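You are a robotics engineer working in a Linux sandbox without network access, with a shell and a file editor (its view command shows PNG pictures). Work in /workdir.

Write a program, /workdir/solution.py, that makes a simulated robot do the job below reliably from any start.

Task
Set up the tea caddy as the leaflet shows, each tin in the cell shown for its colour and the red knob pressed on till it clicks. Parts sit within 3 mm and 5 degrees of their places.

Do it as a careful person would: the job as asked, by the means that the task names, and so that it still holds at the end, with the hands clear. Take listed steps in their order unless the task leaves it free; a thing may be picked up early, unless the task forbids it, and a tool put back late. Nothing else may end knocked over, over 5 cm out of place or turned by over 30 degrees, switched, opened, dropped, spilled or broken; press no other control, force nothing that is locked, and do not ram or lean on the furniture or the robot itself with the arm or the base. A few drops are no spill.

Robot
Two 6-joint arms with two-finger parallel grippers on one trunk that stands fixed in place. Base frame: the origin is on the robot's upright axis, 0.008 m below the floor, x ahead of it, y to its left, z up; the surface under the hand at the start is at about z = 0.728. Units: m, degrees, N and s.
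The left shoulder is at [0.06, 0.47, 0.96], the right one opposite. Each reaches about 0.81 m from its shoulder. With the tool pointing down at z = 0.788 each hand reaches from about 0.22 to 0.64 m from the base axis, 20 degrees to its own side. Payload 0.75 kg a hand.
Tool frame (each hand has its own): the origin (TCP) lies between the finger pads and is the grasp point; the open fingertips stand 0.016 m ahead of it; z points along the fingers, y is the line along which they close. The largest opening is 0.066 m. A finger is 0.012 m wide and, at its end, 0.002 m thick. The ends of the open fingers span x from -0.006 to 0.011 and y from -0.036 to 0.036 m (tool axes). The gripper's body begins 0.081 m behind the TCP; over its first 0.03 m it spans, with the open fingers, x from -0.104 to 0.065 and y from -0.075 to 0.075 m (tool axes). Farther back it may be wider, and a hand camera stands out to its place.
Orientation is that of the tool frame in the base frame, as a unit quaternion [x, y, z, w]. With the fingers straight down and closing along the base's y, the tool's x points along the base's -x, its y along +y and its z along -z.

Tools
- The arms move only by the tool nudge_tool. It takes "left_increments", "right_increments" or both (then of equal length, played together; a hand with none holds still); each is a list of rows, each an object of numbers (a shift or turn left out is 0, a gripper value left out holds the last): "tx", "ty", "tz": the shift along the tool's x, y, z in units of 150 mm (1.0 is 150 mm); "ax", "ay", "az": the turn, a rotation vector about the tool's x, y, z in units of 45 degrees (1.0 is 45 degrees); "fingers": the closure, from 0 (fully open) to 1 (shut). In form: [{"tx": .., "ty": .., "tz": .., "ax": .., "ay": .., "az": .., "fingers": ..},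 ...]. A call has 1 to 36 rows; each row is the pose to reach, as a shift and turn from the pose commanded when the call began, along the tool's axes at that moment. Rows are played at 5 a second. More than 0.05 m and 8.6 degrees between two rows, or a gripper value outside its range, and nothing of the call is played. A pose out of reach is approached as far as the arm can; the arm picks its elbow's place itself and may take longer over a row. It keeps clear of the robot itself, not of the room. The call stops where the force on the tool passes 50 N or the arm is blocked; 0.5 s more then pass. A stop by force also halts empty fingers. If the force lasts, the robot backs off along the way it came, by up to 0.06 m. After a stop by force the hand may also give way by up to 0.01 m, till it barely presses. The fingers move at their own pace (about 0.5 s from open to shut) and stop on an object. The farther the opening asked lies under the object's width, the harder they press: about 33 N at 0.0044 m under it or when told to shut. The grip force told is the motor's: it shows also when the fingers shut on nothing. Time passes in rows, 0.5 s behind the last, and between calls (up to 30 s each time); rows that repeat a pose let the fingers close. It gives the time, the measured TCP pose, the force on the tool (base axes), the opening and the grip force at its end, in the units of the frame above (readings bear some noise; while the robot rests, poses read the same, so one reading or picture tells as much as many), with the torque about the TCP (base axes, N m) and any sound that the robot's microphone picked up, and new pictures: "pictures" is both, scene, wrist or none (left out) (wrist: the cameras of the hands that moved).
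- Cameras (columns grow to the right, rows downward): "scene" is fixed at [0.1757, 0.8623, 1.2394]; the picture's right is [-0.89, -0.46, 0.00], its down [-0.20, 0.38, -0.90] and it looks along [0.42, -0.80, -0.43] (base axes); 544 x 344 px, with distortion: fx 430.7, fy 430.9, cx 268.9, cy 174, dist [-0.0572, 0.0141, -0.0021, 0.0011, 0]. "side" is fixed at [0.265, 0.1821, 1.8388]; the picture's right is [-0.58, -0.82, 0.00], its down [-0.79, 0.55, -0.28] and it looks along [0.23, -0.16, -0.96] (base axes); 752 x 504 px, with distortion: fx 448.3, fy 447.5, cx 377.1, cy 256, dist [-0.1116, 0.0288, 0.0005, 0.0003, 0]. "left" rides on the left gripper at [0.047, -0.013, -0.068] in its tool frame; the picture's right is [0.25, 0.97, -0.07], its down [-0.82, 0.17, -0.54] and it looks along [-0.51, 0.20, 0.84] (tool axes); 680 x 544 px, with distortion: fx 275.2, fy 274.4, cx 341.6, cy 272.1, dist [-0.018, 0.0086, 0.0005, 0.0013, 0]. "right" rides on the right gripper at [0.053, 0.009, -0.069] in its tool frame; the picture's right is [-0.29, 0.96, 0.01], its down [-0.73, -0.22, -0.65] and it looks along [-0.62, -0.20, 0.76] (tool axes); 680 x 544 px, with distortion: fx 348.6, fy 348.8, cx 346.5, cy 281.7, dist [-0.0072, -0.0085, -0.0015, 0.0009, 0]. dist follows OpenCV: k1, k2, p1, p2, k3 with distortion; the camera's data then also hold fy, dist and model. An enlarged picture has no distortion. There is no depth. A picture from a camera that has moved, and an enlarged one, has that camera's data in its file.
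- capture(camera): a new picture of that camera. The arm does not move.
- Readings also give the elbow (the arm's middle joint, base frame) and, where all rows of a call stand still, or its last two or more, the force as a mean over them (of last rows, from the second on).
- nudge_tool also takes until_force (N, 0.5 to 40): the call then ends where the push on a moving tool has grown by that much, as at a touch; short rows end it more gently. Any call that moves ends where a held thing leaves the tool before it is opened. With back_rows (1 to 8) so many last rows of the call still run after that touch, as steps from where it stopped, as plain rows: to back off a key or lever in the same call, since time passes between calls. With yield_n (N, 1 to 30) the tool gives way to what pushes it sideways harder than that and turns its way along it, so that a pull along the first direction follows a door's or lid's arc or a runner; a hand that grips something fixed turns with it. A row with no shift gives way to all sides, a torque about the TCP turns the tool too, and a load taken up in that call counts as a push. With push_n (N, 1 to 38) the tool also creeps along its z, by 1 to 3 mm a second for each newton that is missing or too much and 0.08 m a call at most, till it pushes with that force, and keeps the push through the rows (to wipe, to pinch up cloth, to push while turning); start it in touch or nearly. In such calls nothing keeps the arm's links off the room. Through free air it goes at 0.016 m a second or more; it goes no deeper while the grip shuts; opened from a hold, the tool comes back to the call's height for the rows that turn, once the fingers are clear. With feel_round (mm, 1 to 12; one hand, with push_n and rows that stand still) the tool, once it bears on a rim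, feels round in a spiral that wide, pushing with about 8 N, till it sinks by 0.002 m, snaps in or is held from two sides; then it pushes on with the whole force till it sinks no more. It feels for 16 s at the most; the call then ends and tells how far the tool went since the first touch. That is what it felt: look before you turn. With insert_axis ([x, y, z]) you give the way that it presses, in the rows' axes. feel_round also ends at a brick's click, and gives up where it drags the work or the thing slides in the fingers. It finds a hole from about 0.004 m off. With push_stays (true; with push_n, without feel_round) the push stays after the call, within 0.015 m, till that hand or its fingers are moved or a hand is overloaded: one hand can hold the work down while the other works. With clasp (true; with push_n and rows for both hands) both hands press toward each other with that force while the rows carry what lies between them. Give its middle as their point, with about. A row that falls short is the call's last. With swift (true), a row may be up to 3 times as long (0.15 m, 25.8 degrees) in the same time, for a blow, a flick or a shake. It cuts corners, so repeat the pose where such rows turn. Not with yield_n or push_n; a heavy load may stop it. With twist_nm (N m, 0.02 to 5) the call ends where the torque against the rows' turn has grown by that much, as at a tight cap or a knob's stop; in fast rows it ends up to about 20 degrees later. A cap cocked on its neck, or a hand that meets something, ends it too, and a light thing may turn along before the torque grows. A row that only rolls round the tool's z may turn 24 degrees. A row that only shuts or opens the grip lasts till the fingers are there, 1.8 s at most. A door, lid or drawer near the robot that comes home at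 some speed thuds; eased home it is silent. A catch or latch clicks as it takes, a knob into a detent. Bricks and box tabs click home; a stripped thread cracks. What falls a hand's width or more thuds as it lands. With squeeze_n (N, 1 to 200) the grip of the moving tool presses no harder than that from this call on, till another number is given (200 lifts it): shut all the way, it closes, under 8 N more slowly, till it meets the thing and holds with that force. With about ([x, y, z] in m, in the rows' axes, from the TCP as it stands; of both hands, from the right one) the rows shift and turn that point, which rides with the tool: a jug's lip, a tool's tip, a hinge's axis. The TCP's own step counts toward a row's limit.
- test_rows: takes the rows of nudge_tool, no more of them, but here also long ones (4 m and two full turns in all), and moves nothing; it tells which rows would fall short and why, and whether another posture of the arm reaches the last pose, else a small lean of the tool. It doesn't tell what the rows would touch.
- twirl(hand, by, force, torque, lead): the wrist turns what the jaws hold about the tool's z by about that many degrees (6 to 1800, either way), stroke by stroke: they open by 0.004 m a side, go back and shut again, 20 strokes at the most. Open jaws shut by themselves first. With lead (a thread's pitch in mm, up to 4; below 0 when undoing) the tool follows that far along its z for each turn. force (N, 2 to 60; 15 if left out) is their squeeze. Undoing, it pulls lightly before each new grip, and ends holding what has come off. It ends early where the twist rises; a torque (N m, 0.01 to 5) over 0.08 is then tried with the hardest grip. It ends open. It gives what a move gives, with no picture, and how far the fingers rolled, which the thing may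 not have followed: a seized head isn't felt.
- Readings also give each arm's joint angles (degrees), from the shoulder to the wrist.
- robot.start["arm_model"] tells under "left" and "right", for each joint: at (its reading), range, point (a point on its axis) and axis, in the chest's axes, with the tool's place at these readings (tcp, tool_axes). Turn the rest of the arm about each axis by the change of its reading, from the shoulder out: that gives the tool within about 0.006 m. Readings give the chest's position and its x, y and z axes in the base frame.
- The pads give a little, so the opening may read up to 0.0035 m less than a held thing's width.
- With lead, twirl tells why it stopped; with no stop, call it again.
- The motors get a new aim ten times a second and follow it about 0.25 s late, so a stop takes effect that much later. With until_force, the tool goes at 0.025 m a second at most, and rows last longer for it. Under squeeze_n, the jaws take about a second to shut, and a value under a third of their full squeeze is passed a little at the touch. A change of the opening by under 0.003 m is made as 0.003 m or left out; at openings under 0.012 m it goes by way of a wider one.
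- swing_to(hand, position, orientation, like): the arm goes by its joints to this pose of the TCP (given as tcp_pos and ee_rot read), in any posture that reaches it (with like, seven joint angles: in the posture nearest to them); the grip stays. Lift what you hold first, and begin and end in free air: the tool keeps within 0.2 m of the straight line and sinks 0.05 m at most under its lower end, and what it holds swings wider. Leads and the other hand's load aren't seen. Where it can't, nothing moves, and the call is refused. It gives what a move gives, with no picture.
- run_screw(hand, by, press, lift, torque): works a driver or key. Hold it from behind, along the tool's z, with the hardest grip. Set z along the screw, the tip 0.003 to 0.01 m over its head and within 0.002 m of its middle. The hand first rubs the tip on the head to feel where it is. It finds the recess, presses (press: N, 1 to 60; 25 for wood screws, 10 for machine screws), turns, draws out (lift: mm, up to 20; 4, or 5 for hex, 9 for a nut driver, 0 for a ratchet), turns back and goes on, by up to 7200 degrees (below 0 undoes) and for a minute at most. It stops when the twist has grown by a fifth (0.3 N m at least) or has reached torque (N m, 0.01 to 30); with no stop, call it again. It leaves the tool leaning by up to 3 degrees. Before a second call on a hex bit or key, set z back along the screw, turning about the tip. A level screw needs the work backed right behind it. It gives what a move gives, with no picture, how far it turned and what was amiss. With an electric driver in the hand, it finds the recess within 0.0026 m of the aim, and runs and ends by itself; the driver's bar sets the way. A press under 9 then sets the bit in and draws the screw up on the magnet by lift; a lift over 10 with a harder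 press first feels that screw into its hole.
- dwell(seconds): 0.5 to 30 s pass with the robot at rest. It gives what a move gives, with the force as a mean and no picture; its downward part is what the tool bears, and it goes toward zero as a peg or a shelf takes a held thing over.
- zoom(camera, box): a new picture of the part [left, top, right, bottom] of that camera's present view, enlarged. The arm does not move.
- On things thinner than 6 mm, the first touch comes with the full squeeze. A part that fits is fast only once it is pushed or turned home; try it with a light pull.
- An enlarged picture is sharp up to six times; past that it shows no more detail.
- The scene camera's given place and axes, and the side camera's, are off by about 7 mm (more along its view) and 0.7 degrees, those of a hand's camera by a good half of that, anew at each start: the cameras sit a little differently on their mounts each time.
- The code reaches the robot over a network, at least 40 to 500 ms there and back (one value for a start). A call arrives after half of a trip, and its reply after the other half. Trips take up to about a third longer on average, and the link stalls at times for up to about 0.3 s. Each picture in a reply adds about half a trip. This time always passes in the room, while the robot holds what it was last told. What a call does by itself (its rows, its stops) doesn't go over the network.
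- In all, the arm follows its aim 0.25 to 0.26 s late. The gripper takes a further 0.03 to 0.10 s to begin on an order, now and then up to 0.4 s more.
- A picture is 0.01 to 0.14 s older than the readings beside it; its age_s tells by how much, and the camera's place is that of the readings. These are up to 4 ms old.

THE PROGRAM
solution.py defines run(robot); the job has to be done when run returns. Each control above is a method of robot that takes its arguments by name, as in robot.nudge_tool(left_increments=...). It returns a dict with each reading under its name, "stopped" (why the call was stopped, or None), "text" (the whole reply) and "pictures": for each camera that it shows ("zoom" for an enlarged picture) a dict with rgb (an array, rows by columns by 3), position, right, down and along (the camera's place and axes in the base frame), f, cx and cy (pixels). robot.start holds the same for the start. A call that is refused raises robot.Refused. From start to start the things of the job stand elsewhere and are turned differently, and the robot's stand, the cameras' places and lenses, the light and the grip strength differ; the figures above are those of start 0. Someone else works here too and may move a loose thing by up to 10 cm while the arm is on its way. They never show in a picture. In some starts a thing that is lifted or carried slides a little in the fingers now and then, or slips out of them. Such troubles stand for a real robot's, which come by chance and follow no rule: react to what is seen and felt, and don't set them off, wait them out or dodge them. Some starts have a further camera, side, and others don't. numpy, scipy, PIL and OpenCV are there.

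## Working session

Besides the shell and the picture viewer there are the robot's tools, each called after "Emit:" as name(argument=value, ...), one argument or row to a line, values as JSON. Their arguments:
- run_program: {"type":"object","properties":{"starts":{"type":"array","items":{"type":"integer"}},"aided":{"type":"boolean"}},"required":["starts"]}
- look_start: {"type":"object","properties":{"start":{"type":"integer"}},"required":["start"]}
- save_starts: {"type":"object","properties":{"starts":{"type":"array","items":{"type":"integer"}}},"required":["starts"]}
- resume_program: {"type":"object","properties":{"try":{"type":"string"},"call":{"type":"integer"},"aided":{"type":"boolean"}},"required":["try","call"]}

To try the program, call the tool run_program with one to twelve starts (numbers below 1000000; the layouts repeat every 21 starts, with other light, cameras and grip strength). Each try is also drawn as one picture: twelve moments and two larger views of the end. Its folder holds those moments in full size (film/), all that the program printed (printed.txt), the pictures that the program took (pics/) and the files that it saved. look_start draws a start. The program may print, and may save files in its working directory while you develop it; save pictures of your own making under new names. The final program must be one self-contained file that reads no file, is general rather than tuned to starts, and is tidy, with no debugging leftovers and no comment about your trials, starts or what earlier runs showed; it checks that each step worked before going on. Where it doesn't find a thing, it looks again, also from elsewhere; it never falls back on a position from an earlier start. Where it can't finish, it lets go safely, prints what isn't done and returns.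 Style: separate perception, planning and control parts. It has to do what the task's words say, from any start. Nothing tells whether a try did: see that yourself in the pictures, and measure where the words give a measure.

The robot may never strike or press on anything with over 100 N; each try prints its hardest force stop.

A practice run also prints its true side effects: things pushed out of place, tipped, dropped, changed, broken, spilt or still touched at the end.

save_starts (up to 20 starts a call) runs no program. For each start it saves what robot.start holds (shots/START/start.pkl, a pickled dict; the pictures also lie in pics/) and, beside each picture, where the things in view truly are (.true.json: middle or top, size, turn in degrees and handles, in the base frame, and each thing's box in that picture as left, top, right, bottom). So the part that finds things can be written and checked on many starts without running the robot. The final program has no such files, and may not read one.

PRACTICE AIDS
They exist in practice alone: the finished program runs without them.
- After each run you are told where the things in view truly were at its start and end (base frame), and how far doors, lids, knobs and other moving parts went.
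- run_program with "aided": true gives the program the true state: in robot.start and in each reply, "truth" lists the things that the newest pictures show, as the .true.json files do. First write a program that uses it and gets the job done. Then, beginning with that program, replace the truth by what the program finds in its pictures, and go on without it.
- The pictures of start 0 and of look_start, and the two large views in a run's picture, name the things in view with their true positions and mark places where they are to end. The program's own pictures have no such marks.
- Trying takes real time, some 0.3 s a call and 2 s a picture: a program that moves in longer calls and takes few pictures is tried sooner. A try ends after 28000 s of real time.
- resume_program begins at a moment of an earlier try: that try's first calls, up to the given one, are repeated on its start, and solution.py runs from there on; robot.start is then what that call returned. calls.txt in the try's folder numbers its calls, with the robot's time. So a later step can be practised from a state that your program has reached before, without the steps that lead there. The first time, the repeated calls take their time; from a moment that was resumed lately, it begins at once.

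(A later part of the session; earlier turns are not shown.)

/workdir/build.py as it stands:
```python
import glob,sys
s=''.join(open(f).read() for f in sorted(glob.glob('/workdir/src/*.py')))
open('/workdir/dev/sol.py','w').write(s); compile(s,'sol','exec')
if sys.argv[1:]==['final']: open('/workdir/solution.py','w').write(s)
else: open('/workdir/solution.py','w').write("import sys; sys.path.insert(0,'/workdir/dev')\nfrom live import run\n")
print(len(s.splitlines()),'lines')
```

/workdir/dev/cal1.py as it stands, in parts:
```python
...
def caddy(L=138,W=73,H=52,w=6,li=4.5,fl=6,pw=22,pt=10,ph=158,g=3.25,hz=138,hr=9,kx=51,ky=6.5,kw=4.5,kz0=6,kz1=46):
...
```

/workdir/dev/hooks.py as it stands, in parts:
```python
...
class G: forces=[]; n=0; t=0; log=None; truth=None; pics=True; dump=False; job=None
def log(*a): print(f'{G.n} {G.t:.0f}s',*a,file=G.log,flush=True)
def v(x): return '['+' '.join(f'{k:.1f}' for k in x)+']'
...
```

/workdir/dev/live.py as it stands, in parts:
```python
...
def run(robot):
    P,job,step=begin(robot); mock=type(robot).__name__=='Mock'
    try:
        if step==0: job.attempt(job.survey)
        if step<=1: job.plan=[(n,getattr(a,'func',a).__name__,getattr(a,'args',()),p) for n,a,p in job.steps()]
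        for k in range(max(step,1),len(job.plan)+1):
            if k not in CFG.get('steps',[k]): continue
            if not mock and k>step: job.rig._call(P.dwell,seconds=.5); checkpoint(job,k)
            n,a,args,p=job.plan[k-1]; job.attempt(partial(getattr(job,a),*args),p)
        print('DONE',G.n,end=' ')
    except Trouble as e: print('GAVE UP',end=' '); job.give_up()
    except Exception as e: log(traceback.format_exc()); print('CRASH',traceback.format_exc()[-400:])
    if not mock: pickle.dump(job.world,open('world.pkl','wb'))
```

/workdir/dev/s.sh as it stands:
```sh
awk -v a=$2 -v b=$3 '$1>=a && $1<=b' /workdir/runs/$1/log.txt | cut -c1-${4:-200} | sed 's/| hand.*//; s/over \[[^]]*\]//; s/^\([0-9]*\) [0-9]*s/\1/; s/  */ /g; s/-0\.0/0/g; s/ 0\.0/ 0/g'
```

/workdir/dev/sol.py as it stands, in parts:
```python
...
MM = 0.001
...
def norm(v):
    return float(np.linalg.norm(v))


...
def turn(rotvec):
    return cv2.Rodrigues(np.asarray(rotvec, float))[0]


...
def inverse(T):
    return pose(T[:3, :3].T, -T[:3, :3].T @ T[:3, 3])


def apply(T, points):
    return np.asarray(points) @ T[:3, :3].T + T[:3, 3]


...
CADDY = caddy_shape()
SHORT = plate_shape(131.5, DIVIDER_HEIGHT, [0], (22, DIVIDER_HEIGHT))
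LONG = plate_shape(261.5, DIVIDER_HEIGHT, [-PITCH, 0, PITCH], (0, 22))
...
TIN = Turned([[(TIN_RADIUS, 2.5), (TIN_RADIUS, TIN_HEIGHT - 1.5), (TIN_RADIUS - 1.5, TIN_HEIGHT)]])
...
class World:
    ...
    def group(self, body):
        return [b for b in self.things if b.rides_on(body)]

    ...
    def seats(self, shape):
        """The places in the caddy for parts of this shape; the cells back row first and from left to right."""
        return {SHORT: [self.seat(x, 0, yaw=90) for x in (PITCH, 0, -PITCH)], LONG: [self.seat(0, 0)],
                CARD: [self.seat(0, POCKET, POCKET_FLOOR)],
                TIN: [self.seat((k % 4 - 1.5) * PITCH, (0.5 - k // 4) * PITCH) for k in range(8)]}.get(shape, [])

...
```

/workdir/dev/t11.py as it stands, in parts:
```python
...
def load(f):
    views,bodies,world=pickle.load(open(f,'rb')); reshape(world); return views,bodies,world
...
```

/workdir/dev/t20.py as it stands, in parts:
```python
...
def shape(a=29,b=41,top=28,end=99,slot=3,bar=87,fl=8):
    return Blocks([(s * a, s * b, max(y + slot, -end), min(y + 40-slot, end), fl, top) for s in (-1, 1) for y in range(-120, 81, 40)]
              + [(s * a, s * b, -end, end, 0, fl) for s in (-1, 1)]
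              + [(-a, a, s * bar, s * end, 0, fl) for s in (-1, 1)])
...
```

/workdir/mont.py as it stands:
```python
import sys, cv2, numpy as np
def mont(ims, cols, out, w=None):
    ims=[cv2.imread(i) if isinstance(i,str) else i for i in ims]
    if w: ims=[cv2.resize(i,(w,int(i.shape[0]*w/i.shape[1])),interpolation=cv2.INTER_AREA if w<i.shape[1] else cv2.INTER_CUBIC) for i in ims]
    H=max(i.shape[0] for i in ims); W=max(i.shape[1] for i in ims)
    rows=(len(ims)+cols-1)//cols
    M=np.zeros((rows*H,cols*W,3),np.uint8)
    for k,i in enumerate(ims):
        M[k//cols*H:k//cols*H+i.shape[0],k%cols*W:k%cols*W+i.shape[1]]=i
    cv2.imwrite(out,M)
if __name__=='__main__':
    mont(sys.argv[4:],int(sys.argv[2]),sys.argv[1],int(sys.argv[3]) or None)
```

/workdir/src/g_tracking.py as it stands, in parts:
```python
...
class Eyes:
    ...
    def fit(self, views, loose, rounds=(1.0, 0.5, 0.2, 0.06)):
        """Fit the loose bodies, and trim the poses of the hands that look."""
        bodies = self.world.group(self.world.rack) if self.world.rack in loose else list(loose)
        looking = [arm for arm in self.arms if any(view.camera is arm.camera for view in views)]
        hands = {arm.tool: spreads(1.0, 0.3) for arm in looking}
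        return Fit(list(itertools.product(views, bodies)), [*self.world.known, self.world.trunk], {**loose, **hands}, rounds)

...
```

View /workdir/v/a.jpg

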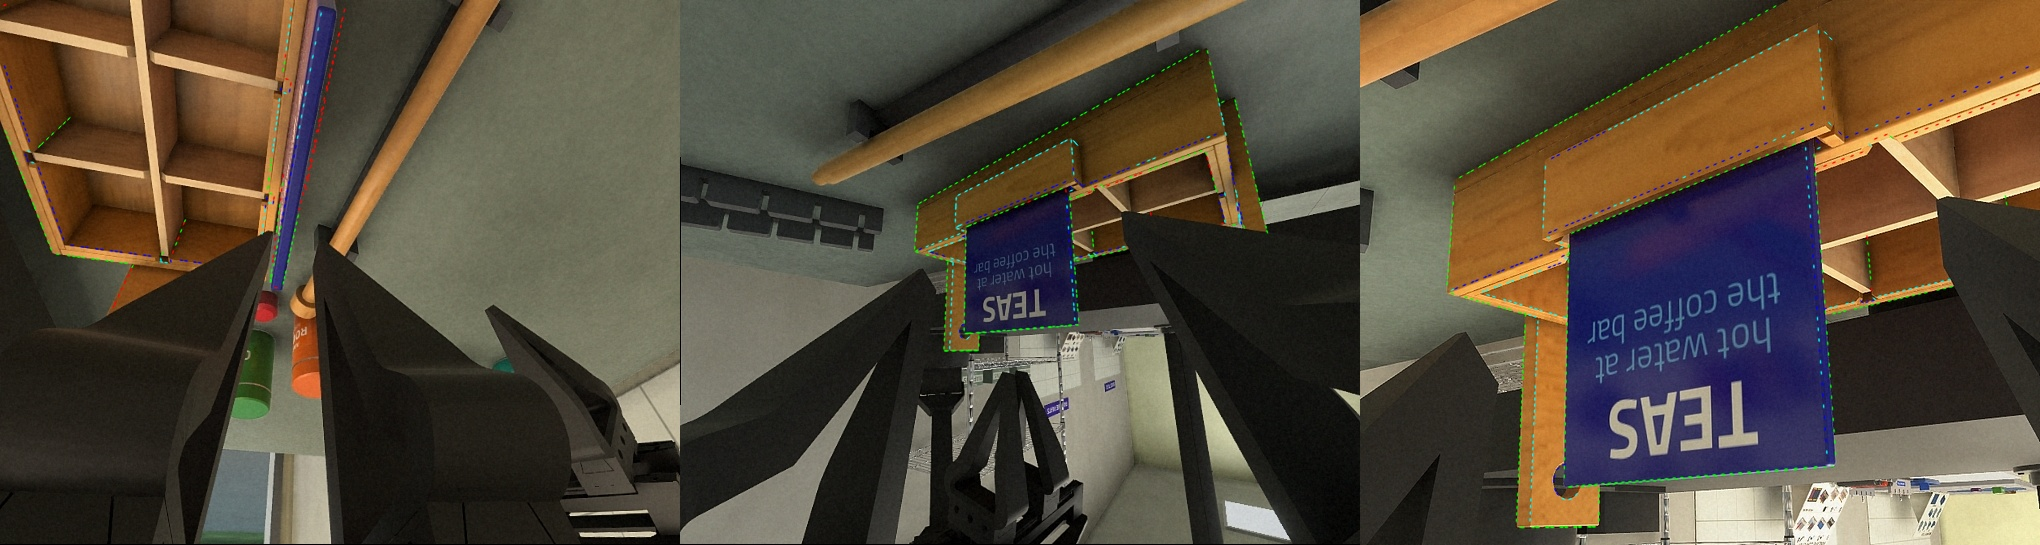

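```bash
cd /workdir; python3 mont.py v/a.jpg 1 2000 runs/029_start15/fit_0638.jpg runs/029_start15/fit_0647.jpg; bash dev/s.sh 029_start15 600 624 | grep -E 'fit|SEAT' | cut -c1-700;  grep 'check_tins' runs/029_start{5,8,15}/log.txt | grep fit | sed 's/ -\?0\.[0-9] -\?0\.[0-9] -\?0\.[0-9] -\?0\.0\]/]/g' | cut -c1-600
```

```text
605 fit check_tins | caddy 1170 0.83 [0.6 0.3 -0.1 0 0 -0.1] | orange tin 94 0.81 [0.5 0 0.1 0 0 0] | purple tin 111 0.89 [-0.2 -0.2 0.1 0 0 0] | white tin 105 0.82 [0 
607 fit reach_for | green tin 57 0.81 [-2.1 0 0.2 0 0.1 0] 
610 fit reach_for | green tin 51 0.85 [-0.1 0.1 0 0 0 0] 
617 fit track_held | caddy 390 0.56 [0.1 -0.3 0 0 0 0.1] | green tin 72 0.88 [1.1 -0.1 -0.1 0 -0.6 0] 
617 fit track_held | caddy 371 0.61 [-0.1 -0.2 -0.2 0.1 0 0.1] | green tin 75 0.90 [1.6 -0.4 -0.2 -0.2 -0.9 0] 
624 fit leave_seated | caddy 504 0.77 [-0.5 -0.1 0 0 0 0] | green tin 101 0.75 [2.6 1.1 0.3 0 0.2 0] 
624 SEATED green tin [2.6 1.1 0.3 0 0.2 0]
runs/029_start5/log.txt:685 1174s   fit check_tins | caddy 1528 0.88 [1.3 0.1 -0.0 0.0 0.0 -0.1] | orange tin 95 0.74 [-0.4 -0.2] | purple tin 158 0.86 [-0.2 -0.7] | white tin 148 0.81 [0.1 -0.6] | black tin 140 0.88 [-0.3 0.0] | red tin 120 0.82 [0.5 -2.0] | green tin 128 0.88 [-0.1 -0.7] | yellow tin 111 0.87 [-0.1 -0.2] | teal tin 102 0.83 [-0.0 0.2] | hand  [0.7 0.2] | hand  [1.2 0.5]
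runs/029_start8/log.txt:631 883s   fit check_tins | caddy 1450 0.81 [0.9 0.4] | orange tin 122 0.76 [-0.6 0.3] | purple tin 153 0.87 [0.5 0.5] | white tin 141 0.79 [-0.4 0.2] | black tin 58 0.80 [-0.3 -0.1] | red tin 98 0.82 [0.4 -0.3] | green tin 170 0.85 [-0.2 -0.6] | yellow tin 148 0.81 [-0.1 -0.3] | teal tin 117 0.78 [0.1 -0.0] | hand  [-1.3 0.4 0.6 0.1 0.4 0.1] | hand  [-1.3 1.1]
runs/029_start15/log.txt:605 826s   fit check_tins | caddy 1170 0.83 [0.6 0.3 -0.1 -0.0 -0.0 -0.1] | orange tin 94 0.81 [0.5 0.0] | purple tin 111 0.89 [-0.2 -0.2] | white tin 105 0.82 [-0.0 -0.4] | black tin 95 0.86 [-0.3 0.2] | red tin 74 0.86 [-0.9 0.8] | green tin 82 0.88 [-0.4 -2.3] | yellow tin 80 0.79 [-0.1 -0.3] | teal tin 73 0.87 [0.0 0.1] | hand  [1.3 0.5 0.3 0.0 0.2 0.1] | hand  [1.5 -0.1 0.1 -0.1 0.3 -0.1]
runs/029_start15/log.txt:696 926s   fit check_tins | caddy 1487 0.79 [1.0 0.7 -0.0 0.0 0.0 -0.1] | orange tin 115 0.81 [0.1 -0.6] | purple tin 142 0.82 [-0.1 0.1] | white tin 141 0.79 [-0.1 0.0] | black tin 119 0.75 [0.1 -0.7] | red tin 127 0.76 [0.8 -0.5] | green tin 146 0.80 [-0.1 0.7] | yellow tin 161 0.78 [-0.4 0.1] | teal tin 69 0.82 [0.2 -0.2] | hand  [-1.2 -0.4 -0.1 0.1 0.0 -0.1] | hand  [-1.2 -0.9]
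```

View /workdir/v/a.jpg

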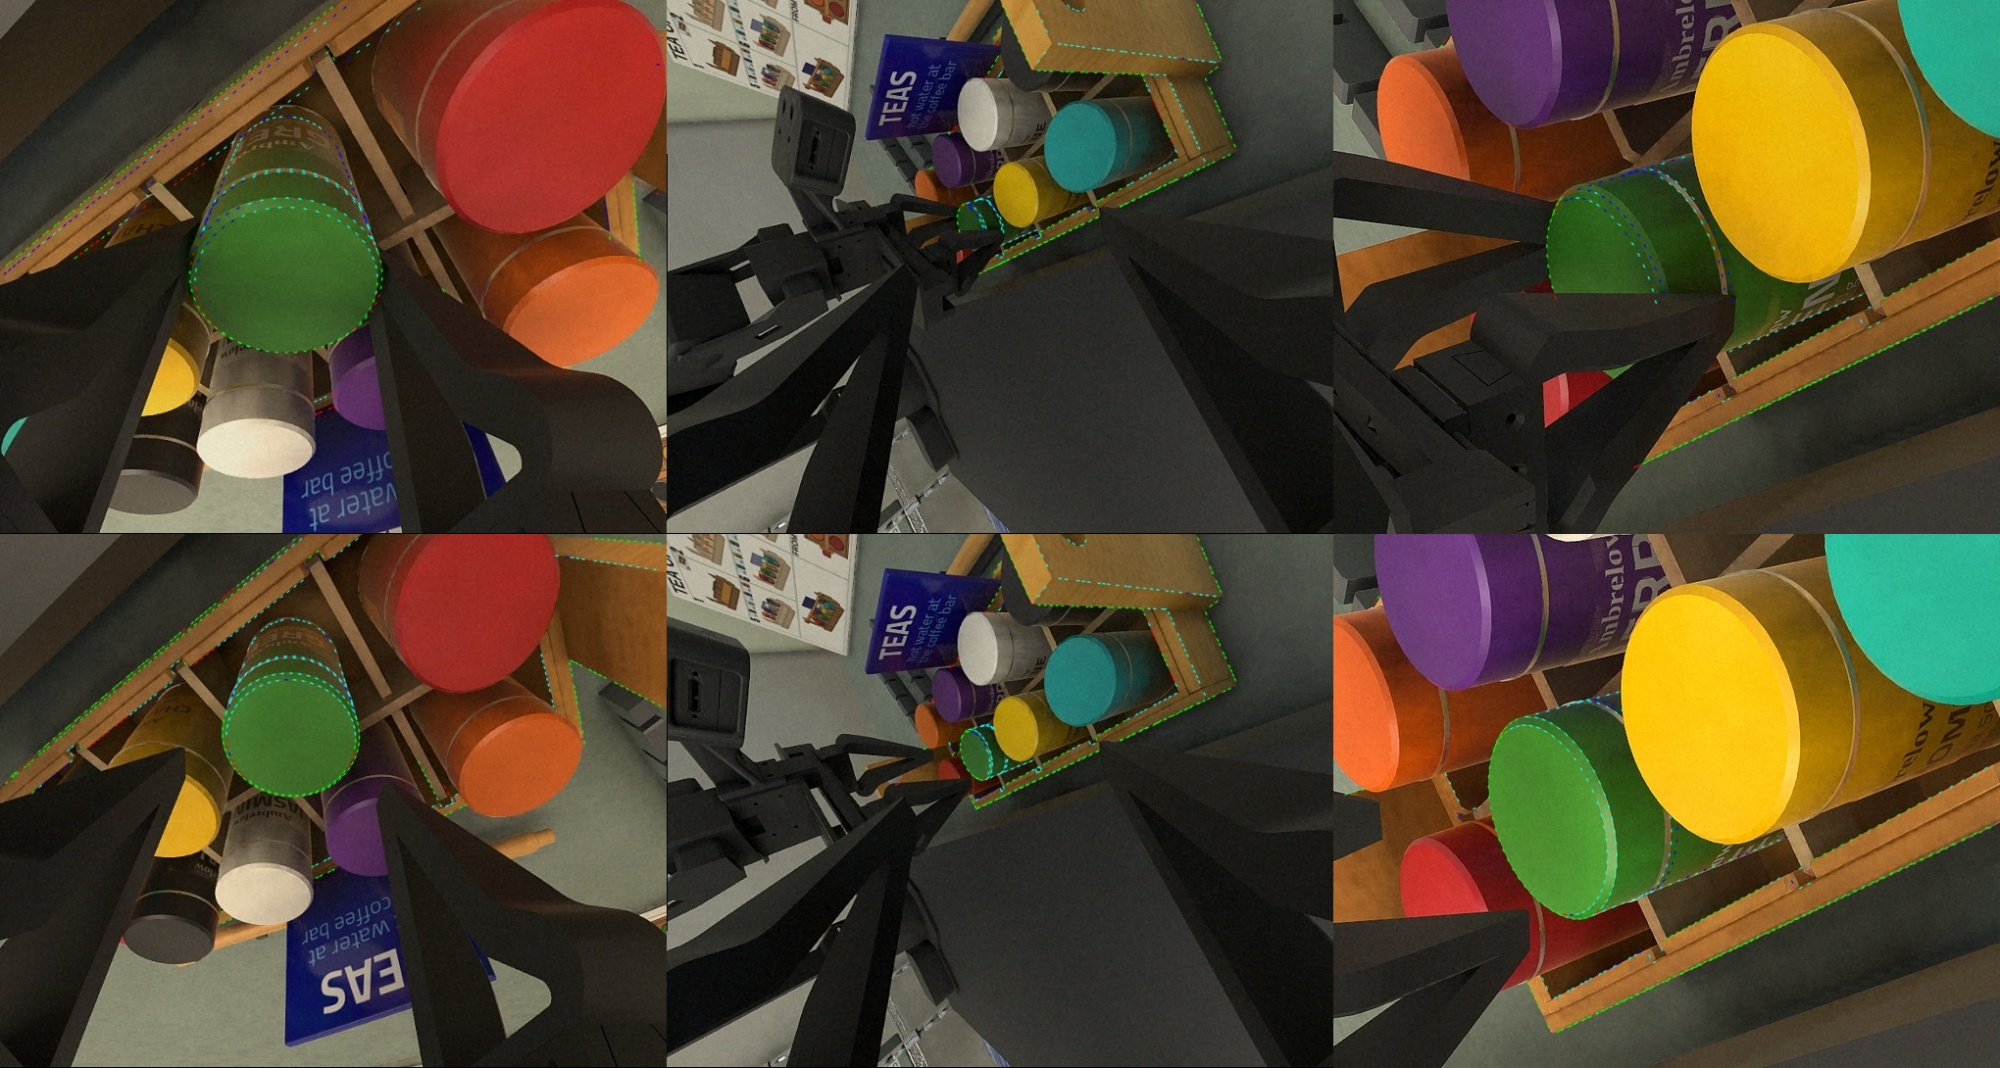

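```bash
cd /workdir; cat dev/truthy.py; python3 -c "
import json,glob
f=glob.glob('shots/0/pics/*side*.true.json')[0]; d=json.load(open(f)); print(str(d)[:700])"; ls runs/029_start8/film runs/029_start8/pics | head -30 | tr '\n' ' '; du -sh runs; df -h /workdir | tail -1
```

```text
import sol; from sol import *
NAMES=dict(assam='red',rooibos='orange',chamomile='yellow',green='green',mint='teal',berry='purple',jasmine='white',chai='black')
def truth(r,n): return [t for t in r['truth'] if t['name']==n]
def tscale(S): return truth(S,'caddy handle')[0]['size'][2]/.329
def tcaddy(S):
    t=truth(S,'tea caddy')[0]; return pose(turn(Z*t['yaw']*DEG),[*t['centre'][:2],t['foot_top_z'][0]])@shift([0,-.005,0])
def fill(w,S):
    s=w.caddy.scale=tscale(S); w.caddy.put(tcaddy(S)); w.measure(); shorts=list(w.shorts)
    for t in S['truth']:
        n=t['name']; T=pose(turn(Z*t['yaw']*DEG),[*t['centre'][:2],t['foot_top_z'][0]])
        if 'tin' in n: w.tins[NAMES[n.split()[0]]].put(T)
        if 'knob' in n: w.knob.put(T)
        if 'short' in n: shorts.pop().put(T)
        if 'long' in n: w.long.put(T); w.rack.put(T@shift([0,-.04*s,-.008*s]))
        if 'card' in n: w.card.put(T)
        if n=='caddy handle':
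            a=(t['yaw']+90)%180+(0 if t['tilt']==90 else 7.5)
            w.rod.put(pose(turn(Z*a*DEG)@turn(Y*t['tilt']*DEG),t['centre'])@shift([0,0,-ROD_LENGTH/2*MM*s]))
            w.rest.put(pose(turn(Z*a*DEG),[*t['centre'][:2],w.table]))
    for b in w.plates: b.put(b.T,w.rack)
    for b in w.things: b.lost=False
    return w
def saved(start):
    import pickle,json,glob
    S=pickle.load(open(f'/workdir/shots/{start}/start.pkl','rb')); tr={}
    for f in glob.glob(f'/workdir/shots/{start}/**/*.true.json',recursive=True):
        J=json.load(open(f))
        for t in (J if isinstance(J,list) else J['things']): tr[t['name']+str(t['centre'])]=t
    S['truth']=list(tr.values()); return S
def offline(start):
    S=saved(start); job=Job(type('R',(),dict(start=S))); fill(job.world,S); job.order='orange purple white black red green yellow teal'.split(); return job
{'time_s': 0.0, 'things': [{'name': 'tea caddy', 'centre': [0.593, -0.031, 0.812], 'size': [0.314, 0.167, 0.167], 'yaw': -86.0, 'tilt': 0, 'foot_top_z': [0.728, 0.895], 'box': [306, 162, 435, 289]}, {'name': 'short divider', 'centre': [0.392, 0.352, 0.76], 'size': [0.14, 0.005, 0.047], 'yaw': -93.0, 'tilt': 0, 'foot_top_z': [0.737, 0.784], 'box': [257, 364, 313, 400]}, {'name': 'short divider', 'centre': [0.435, 0.35, 0.76], 'size': [0.14, 0.005, 0.047], 'yaw': -93.0, 'tilt': 0, 'foot_top_z': [0.737, 0.784], 'box': [248, 348, 304, 385]}, {'name': 'short divider', 'centre': [0.477, 0.348, 0.76], 'size': [0.14, 0.005, 0.047], 'yaw': -93.0, 'tilt': 0, 'foot_top_z': [0.737, 0.784], 'box': [239, 
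runs/029_start8/film: 00_0s.png 01_43s.png 02_94s.png 03_138s.png 04_201s.png 05_282s.png 06_358s.png 07_493s.png 08_682s.png 09_847s.png 10_991s.png 11_1130s.png  runs/029_start8/pics: 000_left.json 000_left.png 000_right.json 000_right.png 000_scene.json 000_scene.png 000_side.json 000_side.png 007_left.json 007_left.png 009_left.json 009_left.png 012_left.json 012_left.png 014_left.json 4.7G	runs
/dev/vda        252G  6.5G   75G   8% /
```

```bash
cd /workdir; PYTHONPATH=. python3 - <<'E'
from dev.ed import *
sub('src/g_tracking.py','''        """Fit the loose bodies, and trim the poses of the hands that look."""
        bodies = self.world.group(self.world.rack) if self.world.rack in loose else list(loose)
''','''        """Fit the loose bodies with the dividers that stand in them, and trim the poses of the hands that look."""
        bodies = [*loose, *(b for b in self.world.known if b.shape in (SHORT, LONG) and b.parent in loose and b not in loose)]
''')
sub('dev/live.py','''    if not mock: pickle.dump(job.world,open('world.pkl','wb'))''','''    if not mock: pickle.dump(job.world,open('world.pkl','wb'))
    if G.truth and not mock:
        try: judge(robot,job.world)
        except Exception as e: print('nojudge',repr(e)[:60])
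def judge(robot,w):
    tr={}
    for c in robot.start['pictures']:
        for t in robot.capture(camera=c).get('truth',[]): tr[t['name']+str(t['centre'])]=t
    nm=lambda n:{'tea caddy':'caddy','tea menu card':'card','caddy handle':'rod','handle knob':'knob'}.get(n,NAMES.get(n.split()[0],'')+' tin' if 'tin' in n else n)
    B=[b for b in w.group(w.caddy) if any(nm(t['name'])==b.name for t in tr.values())]
    Q=np.array([min((np.array(t['centre']) for t in tr.values() if nm(t['name'])==b.name),key=lambda c:norm(c-b.middle)) for b in B])
    P=apply(inverse(w.caddy.T),[b.middle for b in B]); p,q=P-P.mean(0),Q-Q.mean(0)
    a=np.arctan2(np.cross(q,p)[:,2].sum(),(q*p)[:,:2].sum()); L=q@turn(Z*a).T; ref=[k for k,b in enumerate(B) if b.shape in(CADDY,SHORT,LONG)]
    W=np.array([min((apply(T,b.shape.centre*b.scale) for T in w.seats(b.shape)),key=lambda c:norm(c-m),default=m) for b,m in zip(B,P)])
    L+=(W-L)[ref].mean(0); T=[k for k,b in enumerate(B) if b.shape is TIN]
    for k,b in enumerate(B): log('JUDGE',b.name,'true',v((L-W)[k]/MM),'belief',v((P-W)[k]/MM))
    e=np.linalg.norm((L-W)[:,:2],axis=1)/MM; print(f'JUDGE n={len(B)} worst {B[e.argmax()].name} {e.max():.1f}',end=' ')
    if T: print('tinbelief %.1f'%np.linalg.norm((L-P)[T,:2]/MM,axis=1).max())''')
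E
python3 build.py; cat dev/mockall.sh; cd dev; python3 mock.py 3 2>&1 | tail -3
```

```text
2679 lines
cd /workdir/dev; python3 mock.py 0 1 2 3 4 5 6 7 8 9 > /tmp/m1.txt 2>&1 & python3 mock.py 10 11 12 13 14 15 16 17 18 19 > /tmp/m2.txt 2>&1; wait; cat /tmp/m1.txt /tmp/m2.txt | sed -E 's/([a-z ]{4,6} [0-9]+ \[[^]]*\]; )*([a-z ]{4,6} [0-9]+) \[[^]]*\];/\2/'
## 3 l 24 lean 14 r 19 lean 0 DONE 369 sim 791s calls 369 cpu 18s
```

Emit:
run_program(
  starts=[1,3,10,12,14,16,18,19],
  aided=true,
)

```text
start 1: the program ran to its end; ended at 1090 s after 761 calls; force stops 0; side effects: none; picture: runs/030_start1/film.png
truly, at the start (base frame, m): tea caddy middle [0.593, 0.037, 0.805], turned -91.0 degrees; short divider middle [0.523, 0.42, 0.754], turned -117.0 degrees; short divider middle [0.561, 0.4, 0.754], turned -117.0 degrees; short divider middle [0.599, 0.381, 0.754], turned -117.0 degrees; long divider middle [0.637, 0.362, 0.754], turned -117.0 degrees; tea menu card middle [0.674, 0.342, 0.791], turned -117.0 degrees; assam tea tin middle [0.357, -0.154, 0.767], turned -141.0 degrees; green tea tin middle [0.743, -0.331, 0.767], turned -86.0 degrees; chamomile tea tin middle [0.618, -0.352, 0.767], turned -73.0 degrees; mint tea tin middle [0.415, -0.393, 0.767], turned -149.0 degrees; rooibos tea tin middle [0.672, -0.25, 0.767], turned -117.0 degrees; berry tea tin middle [0.578, -0.204, 0.767], turned -79.0 degrees; jasmine tea tin middle [0.587, -0.277, 0.767], turned -167.0 degrees; chai tea tin middle [0.717, -0.165, 0.767], turned -96.0 degrees; caddy handle middle [0.435, 0.049, 0.747], turned 11.0 degrees; handle knob middle [0.492, -0.157, 0.733], turned -127.0 degrees
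truly, at the end (base frame, m): tea caddy middle [0.287, 0.019, 0.805], turned -90.0 degrees; short divider middle [0.281, -0.051, 0.754], turned 0.0 degrees; short divider middle [0.281, 0.018, 0.754], turned -180.0 degrees; short divider middle [0.281, 0.087, 0.754], turned 0.0 degrees; tea menu card middle [0.361, 0.019, 0.815], turned -90.0 degrees; assam tea tin middle [0.246, 0.123, 0.775], turned 24.0 degrees; green tea tin middle [0.245, 0.053, 0.775], turned -25.0 degrees; chamomile tea tin middle [0.246, -0.016, 0.775], turned -43.0 degrees; mint tea tin middle [0.246, -0.085, 0.775], turned 152.0 degrees; rooibos tea tin middle [0.314, 0.122, 0.775], turned -87.0 degrees; berry tea tin middle [0.314, 0.053, 0.775], turned 59.0 degrees; jasmine tea tin middle [0.316, -0.015, 0.775], turned -151.0 degrees; chai tea tin middle [0.315, -0.084, 0.775], turned 38.0 degrees; caddy handle middle [0.28, 0.015, 0.864], turned 0.0 degrees; handle knob middle [0.28, 0.188, 0.864], turned 0.0 degrees; divider rack middle [0.6, 0.381, 0.737], turned -117.0 degrees
354  purple tin unseen. take<pick<fetch<lower_tin<stand_| DONE 757 JUDGE n=16 worst rod 1.7 tinbelief 0.7

start 3: the program ran to its end; ended at 1076 s after 752 calls; force stops 0; side effects: none; picture: runs/030_start3/film.png
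truly, at the start (base frame, m): tea caddy middle [0.598, 0.059, 0.79], turned -105.0 degrees; short divider middle [0.495, 0.379, 0.745], turned -82.0 degrees; short divider middle [0.533, 0.378, 0.745], turned -82.0 degrees; short divider middle [0.568, 0.4, 0.745], turned -82.0 degrees; long divider middle [0.607, 0.388, 0.745], turned -82.0 degrees; tea menu card middle [0.644, 0.393, 0.778], turned -82.0 degrees; assam tea tin middle [0.612, -0.118, 0.757], turned -117.0 degrees; green tea tin middle [0.391, -0.284, 0.757], turned -118.0 degrees; chamomile tea tin middle [0.484, -0.338, 0.757], turned -111.0 degrees; mint tea tin middle [0.523, -0.252, 0.757], turned -150.0 degrees; rooibos tea tin middle [0.471, -0.094, 0.757], turned -99.0 degrees; berry tea tin middle [0.613, -0.269, 0.757], turned -126.0 degrees; jasmine tea tin middle [0.637, -0.378, 0.757], turned -136.0 degrees; chai tea tin middle [0.344, -0.161, 0.757], turned -119.0 degrees; caddy handle middle [0.463, 0.111, 0.739], turned -7.0 degrees; handle knob middle [0.434, -0.161, 0.727], turned -106.0 degrees
truly, at the end (base frame, m): tea caddy middle [0.299, 0.022, 0.79], turned -90.0 degrees; short divider middle [0.294, -0.039, 0.745], turned -180.0 degrees; short divider middle [0.294, 0.022, 0.745], turned 0.0 degrees; short divider middle [0.293, 0.083, 0.745], turned -180.0 degrees; long divider middle [0.293, 0.021, 0.745], turned -90.0 degrees; tea menu card middle [0.365, 0.021, 0.799], turned -90.0 degrees; assam tea tin middle [0.262, 0.113, 0.764], turned -87.0 degrees; green tea tin middle [0.264, 0.051, 0.764], turned -102.0 degrees; chamomile tea tin middle [0.262, -0.009, 0.764], turned -80.0 degrees; mint tea tin middle [0.264, -0.07, 0.764], turned 135.0 degrees; rooibos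 tea tin middle [0.322, 0.113, 0.764], turned -129.0 degrees; berry tea tin middle [0.325, 0.054, 0.764], turned -110.0 degrees; jasmine tea tin middle [0.324, -0.008, 0.764], turned -121.0 degrees; chai tea tin middle [0.324, -0.068, 0.764], turned 105.0 degrees; caddy handle middle [0.293, 0.019, 0.842], turned 0.0 degrees; handle knob middle [0.293, 0.171, 0.842], turned 0.0 degrees
DONE 748 JUDGE n=16 worst purple tin 2.3 tinbelief 1.1

start 10: the program ran to its end; ended at 1194 s after 837 calls; force stops 0; side effects: none; picture: runs/030_start10/film.png
truly, at the start (base frame, m): tea caddy middle [0.558, 0.011, 0.8], turned -119.0 degrees; short divider middle [0.395, 0.334, 0.752], turned -83.0 degrees; short divider middle [0.434, 0.339, 0.752], turned -83.0 degrees; short divider middle [0.472, 0.344, 0.752], turned -83.0 degrees; long divider middle [0.511, 0.349, 0.752], turned -83.0 degrees; tea menu card middle [0.55, 0.354, 0.787], turned -83.0 degrees; assam tea tin middle [0.67, -0.401, 0.765], turned -102.0 degrees; green tea tin middle [0.499, -0.416, 0.765], turned -111.0 degrees; chamomile tea tin middle [0.515, -0.206, 0.765], turned -66.0 degrees; mint tea tin middle [0.392, -0.436, 0.765], turned -91.0 degrees; rooibos tea tin middle [0.341, -0.201, 0.765], turned -129.0 degrees; berry tea tin middle [0.509, -0.309, 0.765], turned -57.0 degrees; jasmine tea tin middle [0.656, -0.235, 0.765], turned -112.0 degrees; chai tea tin middle [0.601, -0.322, 0.765], turned -68.0 degrees; caddy handle middle [0.412, 0.067, 0.746], turned 164.0 degrees; handle knob middle [0.423, -0.188, 0.733], turned -114.0 degrees
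truly, at the end (base frame, m): tea caddy middle [0.28, 0.018, 0.8], turned -92.0 degrees; short divider middle [0.272, -0.045, 0.752], turned 178.0 degrees; short divider middle [0.274, 0.018, 0.752], turned -2.0 degrees; short divider middle [0.276, 0.082, 0.752], turned -2.0 degrees; long divider middle [0.274, 0.019, 0.752], turned -92.0 degrees; tea menu card middle [0.348, 0.016, 0.808], turned -92.0 degrees; assam tea tin middle [0.246, 0.115, 0.772], turned -13.0 degrees; green tea tin middle [0.245, 0.05, 0.772], turned -68.0 degrees; chamomile tea tin middle [0.243, -0.012, 0.772], turned -53.0 degrees; mint tea tin middle [0.24, -0.075, 0.772], turned -143.0 degrees; rooibos tea tin middle [0.311, 0.111, 0.772], turned -156.0 degrees; berry tea tin middle [0.307, 0.049, 0.772], turned -46.0 degrees; jasmine tea tin middle [0.304, -0.014, 0.772], turned -83.0 degrees; chai tea tin middle [0.303, -0.077, 0.772], turned -174.0 degrees; caddy handle middle [0.275, 0.012, 0.854], turned 178.0 degrees; handle knob middle [0.445, 0.482, 0.733], turned -32.0 degrees
75 DROP play<follow<move_by<withdraw<fet| 616 DROP play<follow<travel<hover<fetch<t| 772  knob doesn't go onto the rod. fit_knob| 806  knob doesn't go onto the rod. fit_knob| 818  knob unseen. track<track_held<align<fit_knob| 821  left hand can't get at the knob. plan_access<plan_small<fit_knob| 821  left hand can't get at the knob. plan_access<plan_small<fit_knob| 821  left hand can't get at the knob. plan_access<plan_small<fit_knob| 821  left hand can't get at the knob. plan_access<plan_small<fit_knob| 821  left hand can't get at the knob. plan_access<plan_small<fit_knob| 821  left hand can't get at the knob. plan_access<plan_small<fit_knob| 821  left hand can't get at the knob. plan_access<plan_small<fit_knob|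 GAVE UP JUDGE n=15 worst rod 3.1 tinbelief 0.9

start 12: the program ran to its end; ended at 947 s after 694 calls; force stops 0; side effects: none; picture: runs/030_start12/film.png
truly, at the start (base frame, m): tea caddy middle [0.597, -0.041, 0.808], turned -93.0 degrees; short divider middle [0.448, 0.277, 0.756], turned -79.0 degrees; short divider middle [0.49, 0.285, 0.756], turned -79.0 degrees; short divider middle [0.532, 0.293, 0.756], turned -79.0 degrees; long divider middle [0.574, 0.3, 0.756], turned -79.0 degrees; tea menu card middle [0.616, 0.308, 0.794], turned -79.0 degrees; assam tea tin middle [0.501, -0.354, 0.77], turned -121.0 degrees; green tea tin middle [0.492, -0.47, 0.77], turned -83.0 degrees; chamomile tea tin middle [0.487, -0.268, 0.77], turned -84.0 degrees; mint tea tin middle [0.698, -0.383, 0.77], turned -106.0 degrees; rooibos tea tin middle [0.299, -0.291, 0.77], turned -77.0 degrees; berry tea tin middle [0.627, -0.272, 0.77], turned -113.0 degrees; jasmine tea tin middle [0.408, -0.341, 0.77], turned -135.0 degrees; chai tea tin middle [0.738, -0.315, 0.77], turned -96.0 degrees; caddy handle middle [0.418, 0.001, 0.75], turned 171.0 degrees; handle knob middle [0.428, -0.228, 0.736], turned -87.0 degrees
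truly, at the end (base frame, m): tea caddy middle [0.283, 0.017, 0.808], turned -91.0 degrees; short divider middle [0.276, -0.052, 0.756], turned 179.0 degrees; short divider middle [0.277, 0.017, 0.756], turned -1.0 degrees; short divider middle [0.278, 0.087, 0.756], turned -1.0 degrees; long divider middle [0.278, 0.017, 0.756], turned 89.0 degrees; tea menu card middle [0.358, 0.015, 0.818], turned -91.0 degrees; assam tea tin middle [0.245, 0.123, 0.778], turned 88.0 degrees; green tea tin middle [0.244, 0.052, 0.778], turned -38.0 degrees; chamomile tea tin middle [0.243, -0.017, 0.778], turned -70.0 degrees; mint tea tin middle [0.242, -0.086, 0.778], turned 134.0 degrees; rooibos tea tin middle [0.313, 0.121, 0.778], turned 118.0 degrees; berry tea tin middle [0.313, 0.053, 0.778], turned -98.0 degrees; jasmine tea tin middle [0.313, -0.019, 0.778], turned -120.0 degrees; chai tea tin middle [0.311, -0.086, 0.778], turned 40.0 degrees; caddy handle middle [0.276, 0.014, 0.868], turned 179.0 degrees; handle knob middle [0.279, 0.188, 0.868], turned -1.0 degrees
DONE 690 JUDGE n=16 worst rod 2.4 tinbelief 1.1

start 14: the program ran to its end; ended at 958 s after 709 calls; force stops 0; side effects: none; picture: runs/030_start14/film.png
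truly, at the start (base frame, m): tea caddy middle [0.588, -0.034, 0.805], turned -101.0 degrees; short divider middle [0.4, 0.203, 0.759], turned -64.0 degrees; short divider middle [0.432, 0.226, 0.759], turned -64.0 degrees; short divider middle [0.466, 0.243, 0.759], turned -64.0 degrees; long divider middle [0.501, 0.26, 0.759], turned -64.0 degrees; tea menu card middle [0.535, 0.276, 0.793], turned -64.0 degrees; assam tea tin middle [0.385, -0.289, 0.771], turned -103.0 degrees; green tea tin middle [0.627, -0.341, 0.771], turned -106.0 degrees; chamomile tea tin middle [0.354, -0.346, 0.771], turned -105.0 degrees; mint tea tin middle [0.621, -0.273, 0.771], turned -126.0 degrees; rooibos tea tin middle [0.648, -0.453, 0.771], turned -114.0 degrees; berry tea tin middle [0.499, -0.358, 0.771], turned -79.0 degrees; jasmine tea tin middle [0.53, -0.294, 0.771], turned -102.0 degrees; chai tea tin middle [0.56, -0.453, 0.771], turned -107.0 degrees; caddy handle middle [0.412, -0.065, 0.753], turned 172.0 degrees; handle knob middle [0.528, -0.212, 0.74], turned -84.0 degrees
truly, at the end (base frame, m): tea caddy middle [0.281, 0.02, 0.805], turned -90.0 degrees; short divider middle [0.275, -0.042, 0.759], turned 180.0 degrees; short divider middle [0.275, 0.02, 0.759], turned 0.0 degrees; short divider middle [0.276, 0.082, 0.759], turned 0.0 degrees; long divider middle [0.276, 0.019, 0.759], turned 90.0 degrees; tea menu card middle [0.346, 0.019, 0.814], turned -90.0 degrees; assam tea tin middle [0.244, 0.113, 0.778], turned -72.0 degrees; green tea tin middle [0.244, 0.053, 0.778], turned -106.0 degrees; chamomile tea tin middle [0.244, -0.012, 0.778], turned -90.0 degrees; mint tea tin middle [0.245, -0.074, 0.778], turned 174.0 degrees; rooibos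 tea tin middle [0.308, 0.114, 0.778], turned -38.0 degrees; berry tea tin middle [0.306, 0.051, 0.778], turned -93.0 degrees; jasmine tea tin middle [0.307, -0.01, 0.778], turned -87.0 degrees; chai tea tin middle [0.306, -0.073, 0.778], turned 163.0 degrees; caddy handle middle [0.274, 0.017, 0.859], turned 180.0 degrees; handle knob middle [0.275, 0.173, 0.859], turned 0.0 degrees
229  long divider isn't down. slot_in| 609 it found no way there; nothing moved. _call<reset_aim<let_go<take_over| DONE 705 JUDGE n=16 worst green tin 2.3 tinbelief 1.3

start 16: the program ran to its end; ended at 795 s after 482 calls; force stops 0; side effects: none; picture: runs/030_start16/film.png
truly, at the start (base frame, m): tea caddy middle [0.585, -0.062, 0.791], turned -90.0 degrees; short divider middle [0.463, 0.266, 0.745], turned -64.0 degrees; short divider middle [0.497, 0.283, 0.745], turned -64.0 degrees; short divider middle [0.531, 0.299, 0.745], turned -64.0 degrees; long divider middle [0.565, 0.316, 0.745], turned -64.0 degrees; tea menu card middle [0.599, 0.332, 0.779], turned -64.0 degrees; assam tea tin middle [0.646, -0.398, 0.757], turned -117.0 degrees; green tea tin middle [0.582, -0.486, 0.757], turned -105.0 degrees; chamomile tea tin middle [0.587, -0.285, 0.757], turned -49.0 degrees; mint tea tin middle [0.49, -0.381, 0.757], turned -105.0 degrees; rooibos tea tin middle [0.709, -0.152, 0.757], turned -83.0 degrees; berry tea tin middle [0.412, -0.367, 0.757], turned -34.0 degrees; jasmine tea tin middle [0.33, -0.331, 0.757], turned -134.0 degrees; chai tea tin middle [0.387, -0.436, 0.757], turned -53.0 degrees; caddy handle middle [0.439, -0.052, 0.739], turned 1.0 degrees; handle knob middle [0.445, -0.286, 0.727], turned -79.0 degrees
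truly, at the end (base frame, m): tea caddy middle [0.295, 0.018, 0.791], turned -89.0 degrees; short divider middle [0.29, -0.043, 0.745], turned 1.0 degrees; short divider middle [0.289, 0.018, 0.745], turned 1.0 degrees; short divider middle [0.288, 0.08, 0.745], turned -179.0 degrees; long divider middle [0.289, 0.019, 0.745], turned -89.0 degrees; tea menu card middle [0.362, 0.019, 0.799], turned -89.0 degrees; assam tea tin middle [0.646, -0.398, 0.757], turned -117.0 degrees; green tea tin middle [0.582, -0.486, 0.757], turned -105.0 degrees; chamomile tea tin middle [0.587, -0.285, 0.757], turned -49.0 degrees; mint tea tin middle [0.49, -0.381, 0.757], turned -105.0 degrees; rooibos tea tin middle [0.318, 0.112, 0.764], turned -67.0 degrees; berry tea tin middle [0.319, 0.049, 0.764], turned -64.0 degrees; jasmine tea tin middle [0.32, -0.012, 0.764], turned -58.0 degrees; chai tea tin middle [0.387, -0.436, 0.757], turned -53.0 degrees; caddy handle middle [0.439, -0.052, 0.739], turned 1.0 degrees; handle knob middle [0.445, -0.286, 0.727], turned -79.0 degrees
34  black tin isn't found. survey| 342  orange tin unseen. track<track_held<align<lower_tin| 426 no free way for the left hand. travel<hover<reach_for<pick<fetc| 434 no free way for the left hand. travel<look_from<retire<review<r| 450 a pose was out of reach. play<follow<travel<watch<review<| 460 no free way for the right hand. travel<look_from<retire<travel<h| 471 no free way for the right hand. travel<look_from<retire<travel<h| 472 no free way for the right hand. travel<look_from<retire<review<r| 473 no free way for the right hand. travel<look_from<retire<review<r| 474 no free way for the right hand. travel<look_from<retire<review<r| 475 no free way for the right hand. travel<look_from<retire<review<r|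 476 no free way for the right hand. travel<look_from<retire<review<r| GAVE UP JUDGE n=9 worst orange tin 2.1 tinbelief 1.4

start 18: the program ran to its end; ended at 1068 s after 739 calls; force stops 0; side effects: none; picture: runs/030_start18/film.png
truly, at the start (base frame, m): tea caddy middle [0.575, 0.031, 0.793], turned -91.0 degrees; short divider middle [0.505, 0.352, 0.744], turned -85.0 degrees; short divider middle [0.544, 0.356, 0.744], turned -85.0 degrees; short divider middle [0.584, 0.359, 0.744], turned -85.0 degrees; long divider middle [0.624, 0.357, 0.744], turned -86.0 degrees; tea menu card middle [0.664, 0.365, 0.78], turned -85.0 degrees; assam tea tin middle [0.682, -0.363, 0.757], turned -132.0 degrees; green tea tin middle [0.437, -0.389, 0.757], turned -142.0 degrees; chamomile tea tin middle [0.709, -0.188, 0.757], turned -34.0 degrees; mint tea tin middle [0.634, -0.217, 0.757], turned -97.0 degrees; rooibos tea tin middle [0.51, -0.365, 0.757], turned -86.0 degrees; berry tea tin middle [0.496, -0.253, 0.757], turned -66.0 degrees; jasmine tea tin middle [0.335, -0.244, 0.757], turned -120.0 degrees; chai tea tin middle [0.611, -0.333, 0.757], turned -72.0 degrees; caddy handle middle [0.424, 0.015, 0.738], turned -173.0 degrees; handle knob middle [0.306, -0.024, 0.725], turned -73.0 degrees
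truly, at the end (base frame, m): tea caddy middle [0.282, 0.018, 0.793], turned -89.0 degrees; short divider middle [0.277, -0.047, 0.744], turned -179.0 degrees; short divider middle [0.276, 0.018, 0.744], turned 1.0 degrees; short divider middle [0.275, 0.083, 0.744], turned -179.0 degrees; long divider middle [0.275, 0.018, 0.744], turned 91.0 degrees; tea menu card middle [0.351, 0.018, 0.802], turned -89.0 degrees; assam tea tin middle [0.242, 0.113, 0.765], turned -132.0 degrees; green tea tin middle [0.244, 0.049, 0.765], turned -112.0 degrees; chamomile tea tin middle [0.244, -0.014, 0.765], turned 86.0 degrees; mint tea tin middle [0.244, -0.078, 0.765], turned 173.0 degrees; rooibos tea tin middle [0.306, 0.114, 0.765], turned -85.0 degrees; berry tea tin middle [0.308, 0.051, 0.765], turned -67.0 degrees; jasmine tea tin middle [0.31, -0.014, 0.765], turned -134.0 degrees; chai tea tin middle [0.309, -0.079, 0.765], turned -176.0 degrees; caddy handle middle [0.362, 0.008, 0.725], turned 3.0 degrees; handle knob middle [0.292, -0.18, 0.725], turned -44.0 degrees
669 DROP play<follow<travel<hover<fetch<t| 677 no grip for the rod. plan_threading<thread_rod| 684 no grip for the rod. plan_threading<thread_rod| 691 no grip for the rod. plan_threading<thread_rod| 698 no grip for the rod. plan_threading<thread_rod| 705 no grip for the rod. plan_threading<thread_rod| 712 no grip for the rod. plan_threading<thread_rod| 719 no grip for the rod. plan_threading<thread_rod| 726 no grip for the rod. plan_threading<thread_rod| 733 no grip for the rod. plan_threading<thread_rod| GAVE UP JUDGE n=14 worst orange tin 1.6 tinbelief 0.5

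start 19: the program ran to its end; ended at 1128 s after 753 calls; force stops 0; side effects: none; picture: runs/030_start19/film.png
truly, at the start (base frame, m): tea caddy middle [0.572, -0.029, 0.796], turned -95.0 degrees; short divider middle [0.417, 0.301, 0.75], turned -114.0 degrees; short divider middle [0.455, 0.298, 0.75], turned -114.0 degrees; short divider middle [0.49, 0.282, 0.75], turned -114.0 degrees; long divider middle [0.524, 0.267, 0.75], turned -114.0 degrees; tea menu card middle [0.558, 0.252, 0.783], turned -114.0 degrees; assam tea tin middle [0.744, -0.302, 0.762], turned -92.0 degrees; green tea tin middle [0.571, -0.458, 0.762], turned -139.0 degrees; chamomile tea tin middle [0.643, -0.437, 0.762], turned -32.0 degrees; mint tea tin middle [0.398, -0.338, 0.762], turned -95.0 degrees; rooibos tea tin middle [0.687, -0.161, 0.762], turned -73.0 degrees; berry tea tin middle [0.62, -0.247, 0.762], turned -38.0 degrees; jasmine tea tin middle [0.296, -0.3, 0.762], turned -113.0 degrees; chai tea tin middle [0.532, -0.336, 0.762], turned -114.0 degrees; caddy handle middle [0.415, -0.02, 0.744], turned -172.0 degrees; handle knob middle [0.466, -0.291, 0.732], turned -81.0 degrees
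truly, at the end (base frame, m): tea caddy middle [0.273, 0.026, 0.796], turned -89.0 degrees; short divider middle [0.269, -0.035, 0.75], turned -179.0 degrees; short divider middle [0.268, 0.026, 0.75], turned -179.0 degrees; short divider middle [0.266, 0.087, 0.75], turned -179.0 degrees; long divider middle [0.268, 0.025, 0.75], turned -89.0 degrees; tea menu card middle [0.338, 0.028, 0.804], turned -89.0 degrees; assam tea tin middle [0.236, 0.114, 0.769], turned -18.0 degrees; green tea tin middle [0.238, 0.054, 0.769], turned -94.0 degrees; chamomile tea tin middle [0.238, -0.007, 0.769], turned 14.0 degrees; mint tea tin middle [0.242, -0.067, 0.769], turned -155.0 degrees; rooibos tea tin middle [0.298, 0.118, 0.769], turned -41.0 degrees; berry tea tin middle [0.297, 0.056, 0.769], turned -23.0 degrees; jasmine tea tin middle [0.299, -0.006, 0.769], turned 82.0 degrees; chai tea tin middle [0.302, -0.065, 0.769], turned 142.0 degrees; caddy handle middle [0.268, 0.022, 0.848], turned -179.0 degrees; handle knob middle [0.264, 0.174, 0.848], turned 1.0 degrees
687  knob doesn't go onto the rod. fit_knob| 721  knob hasn't clicked. fit_knob| DONE 749 JUDGE n=16 worst teal tin 2.5 tinbelief 1.9
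```

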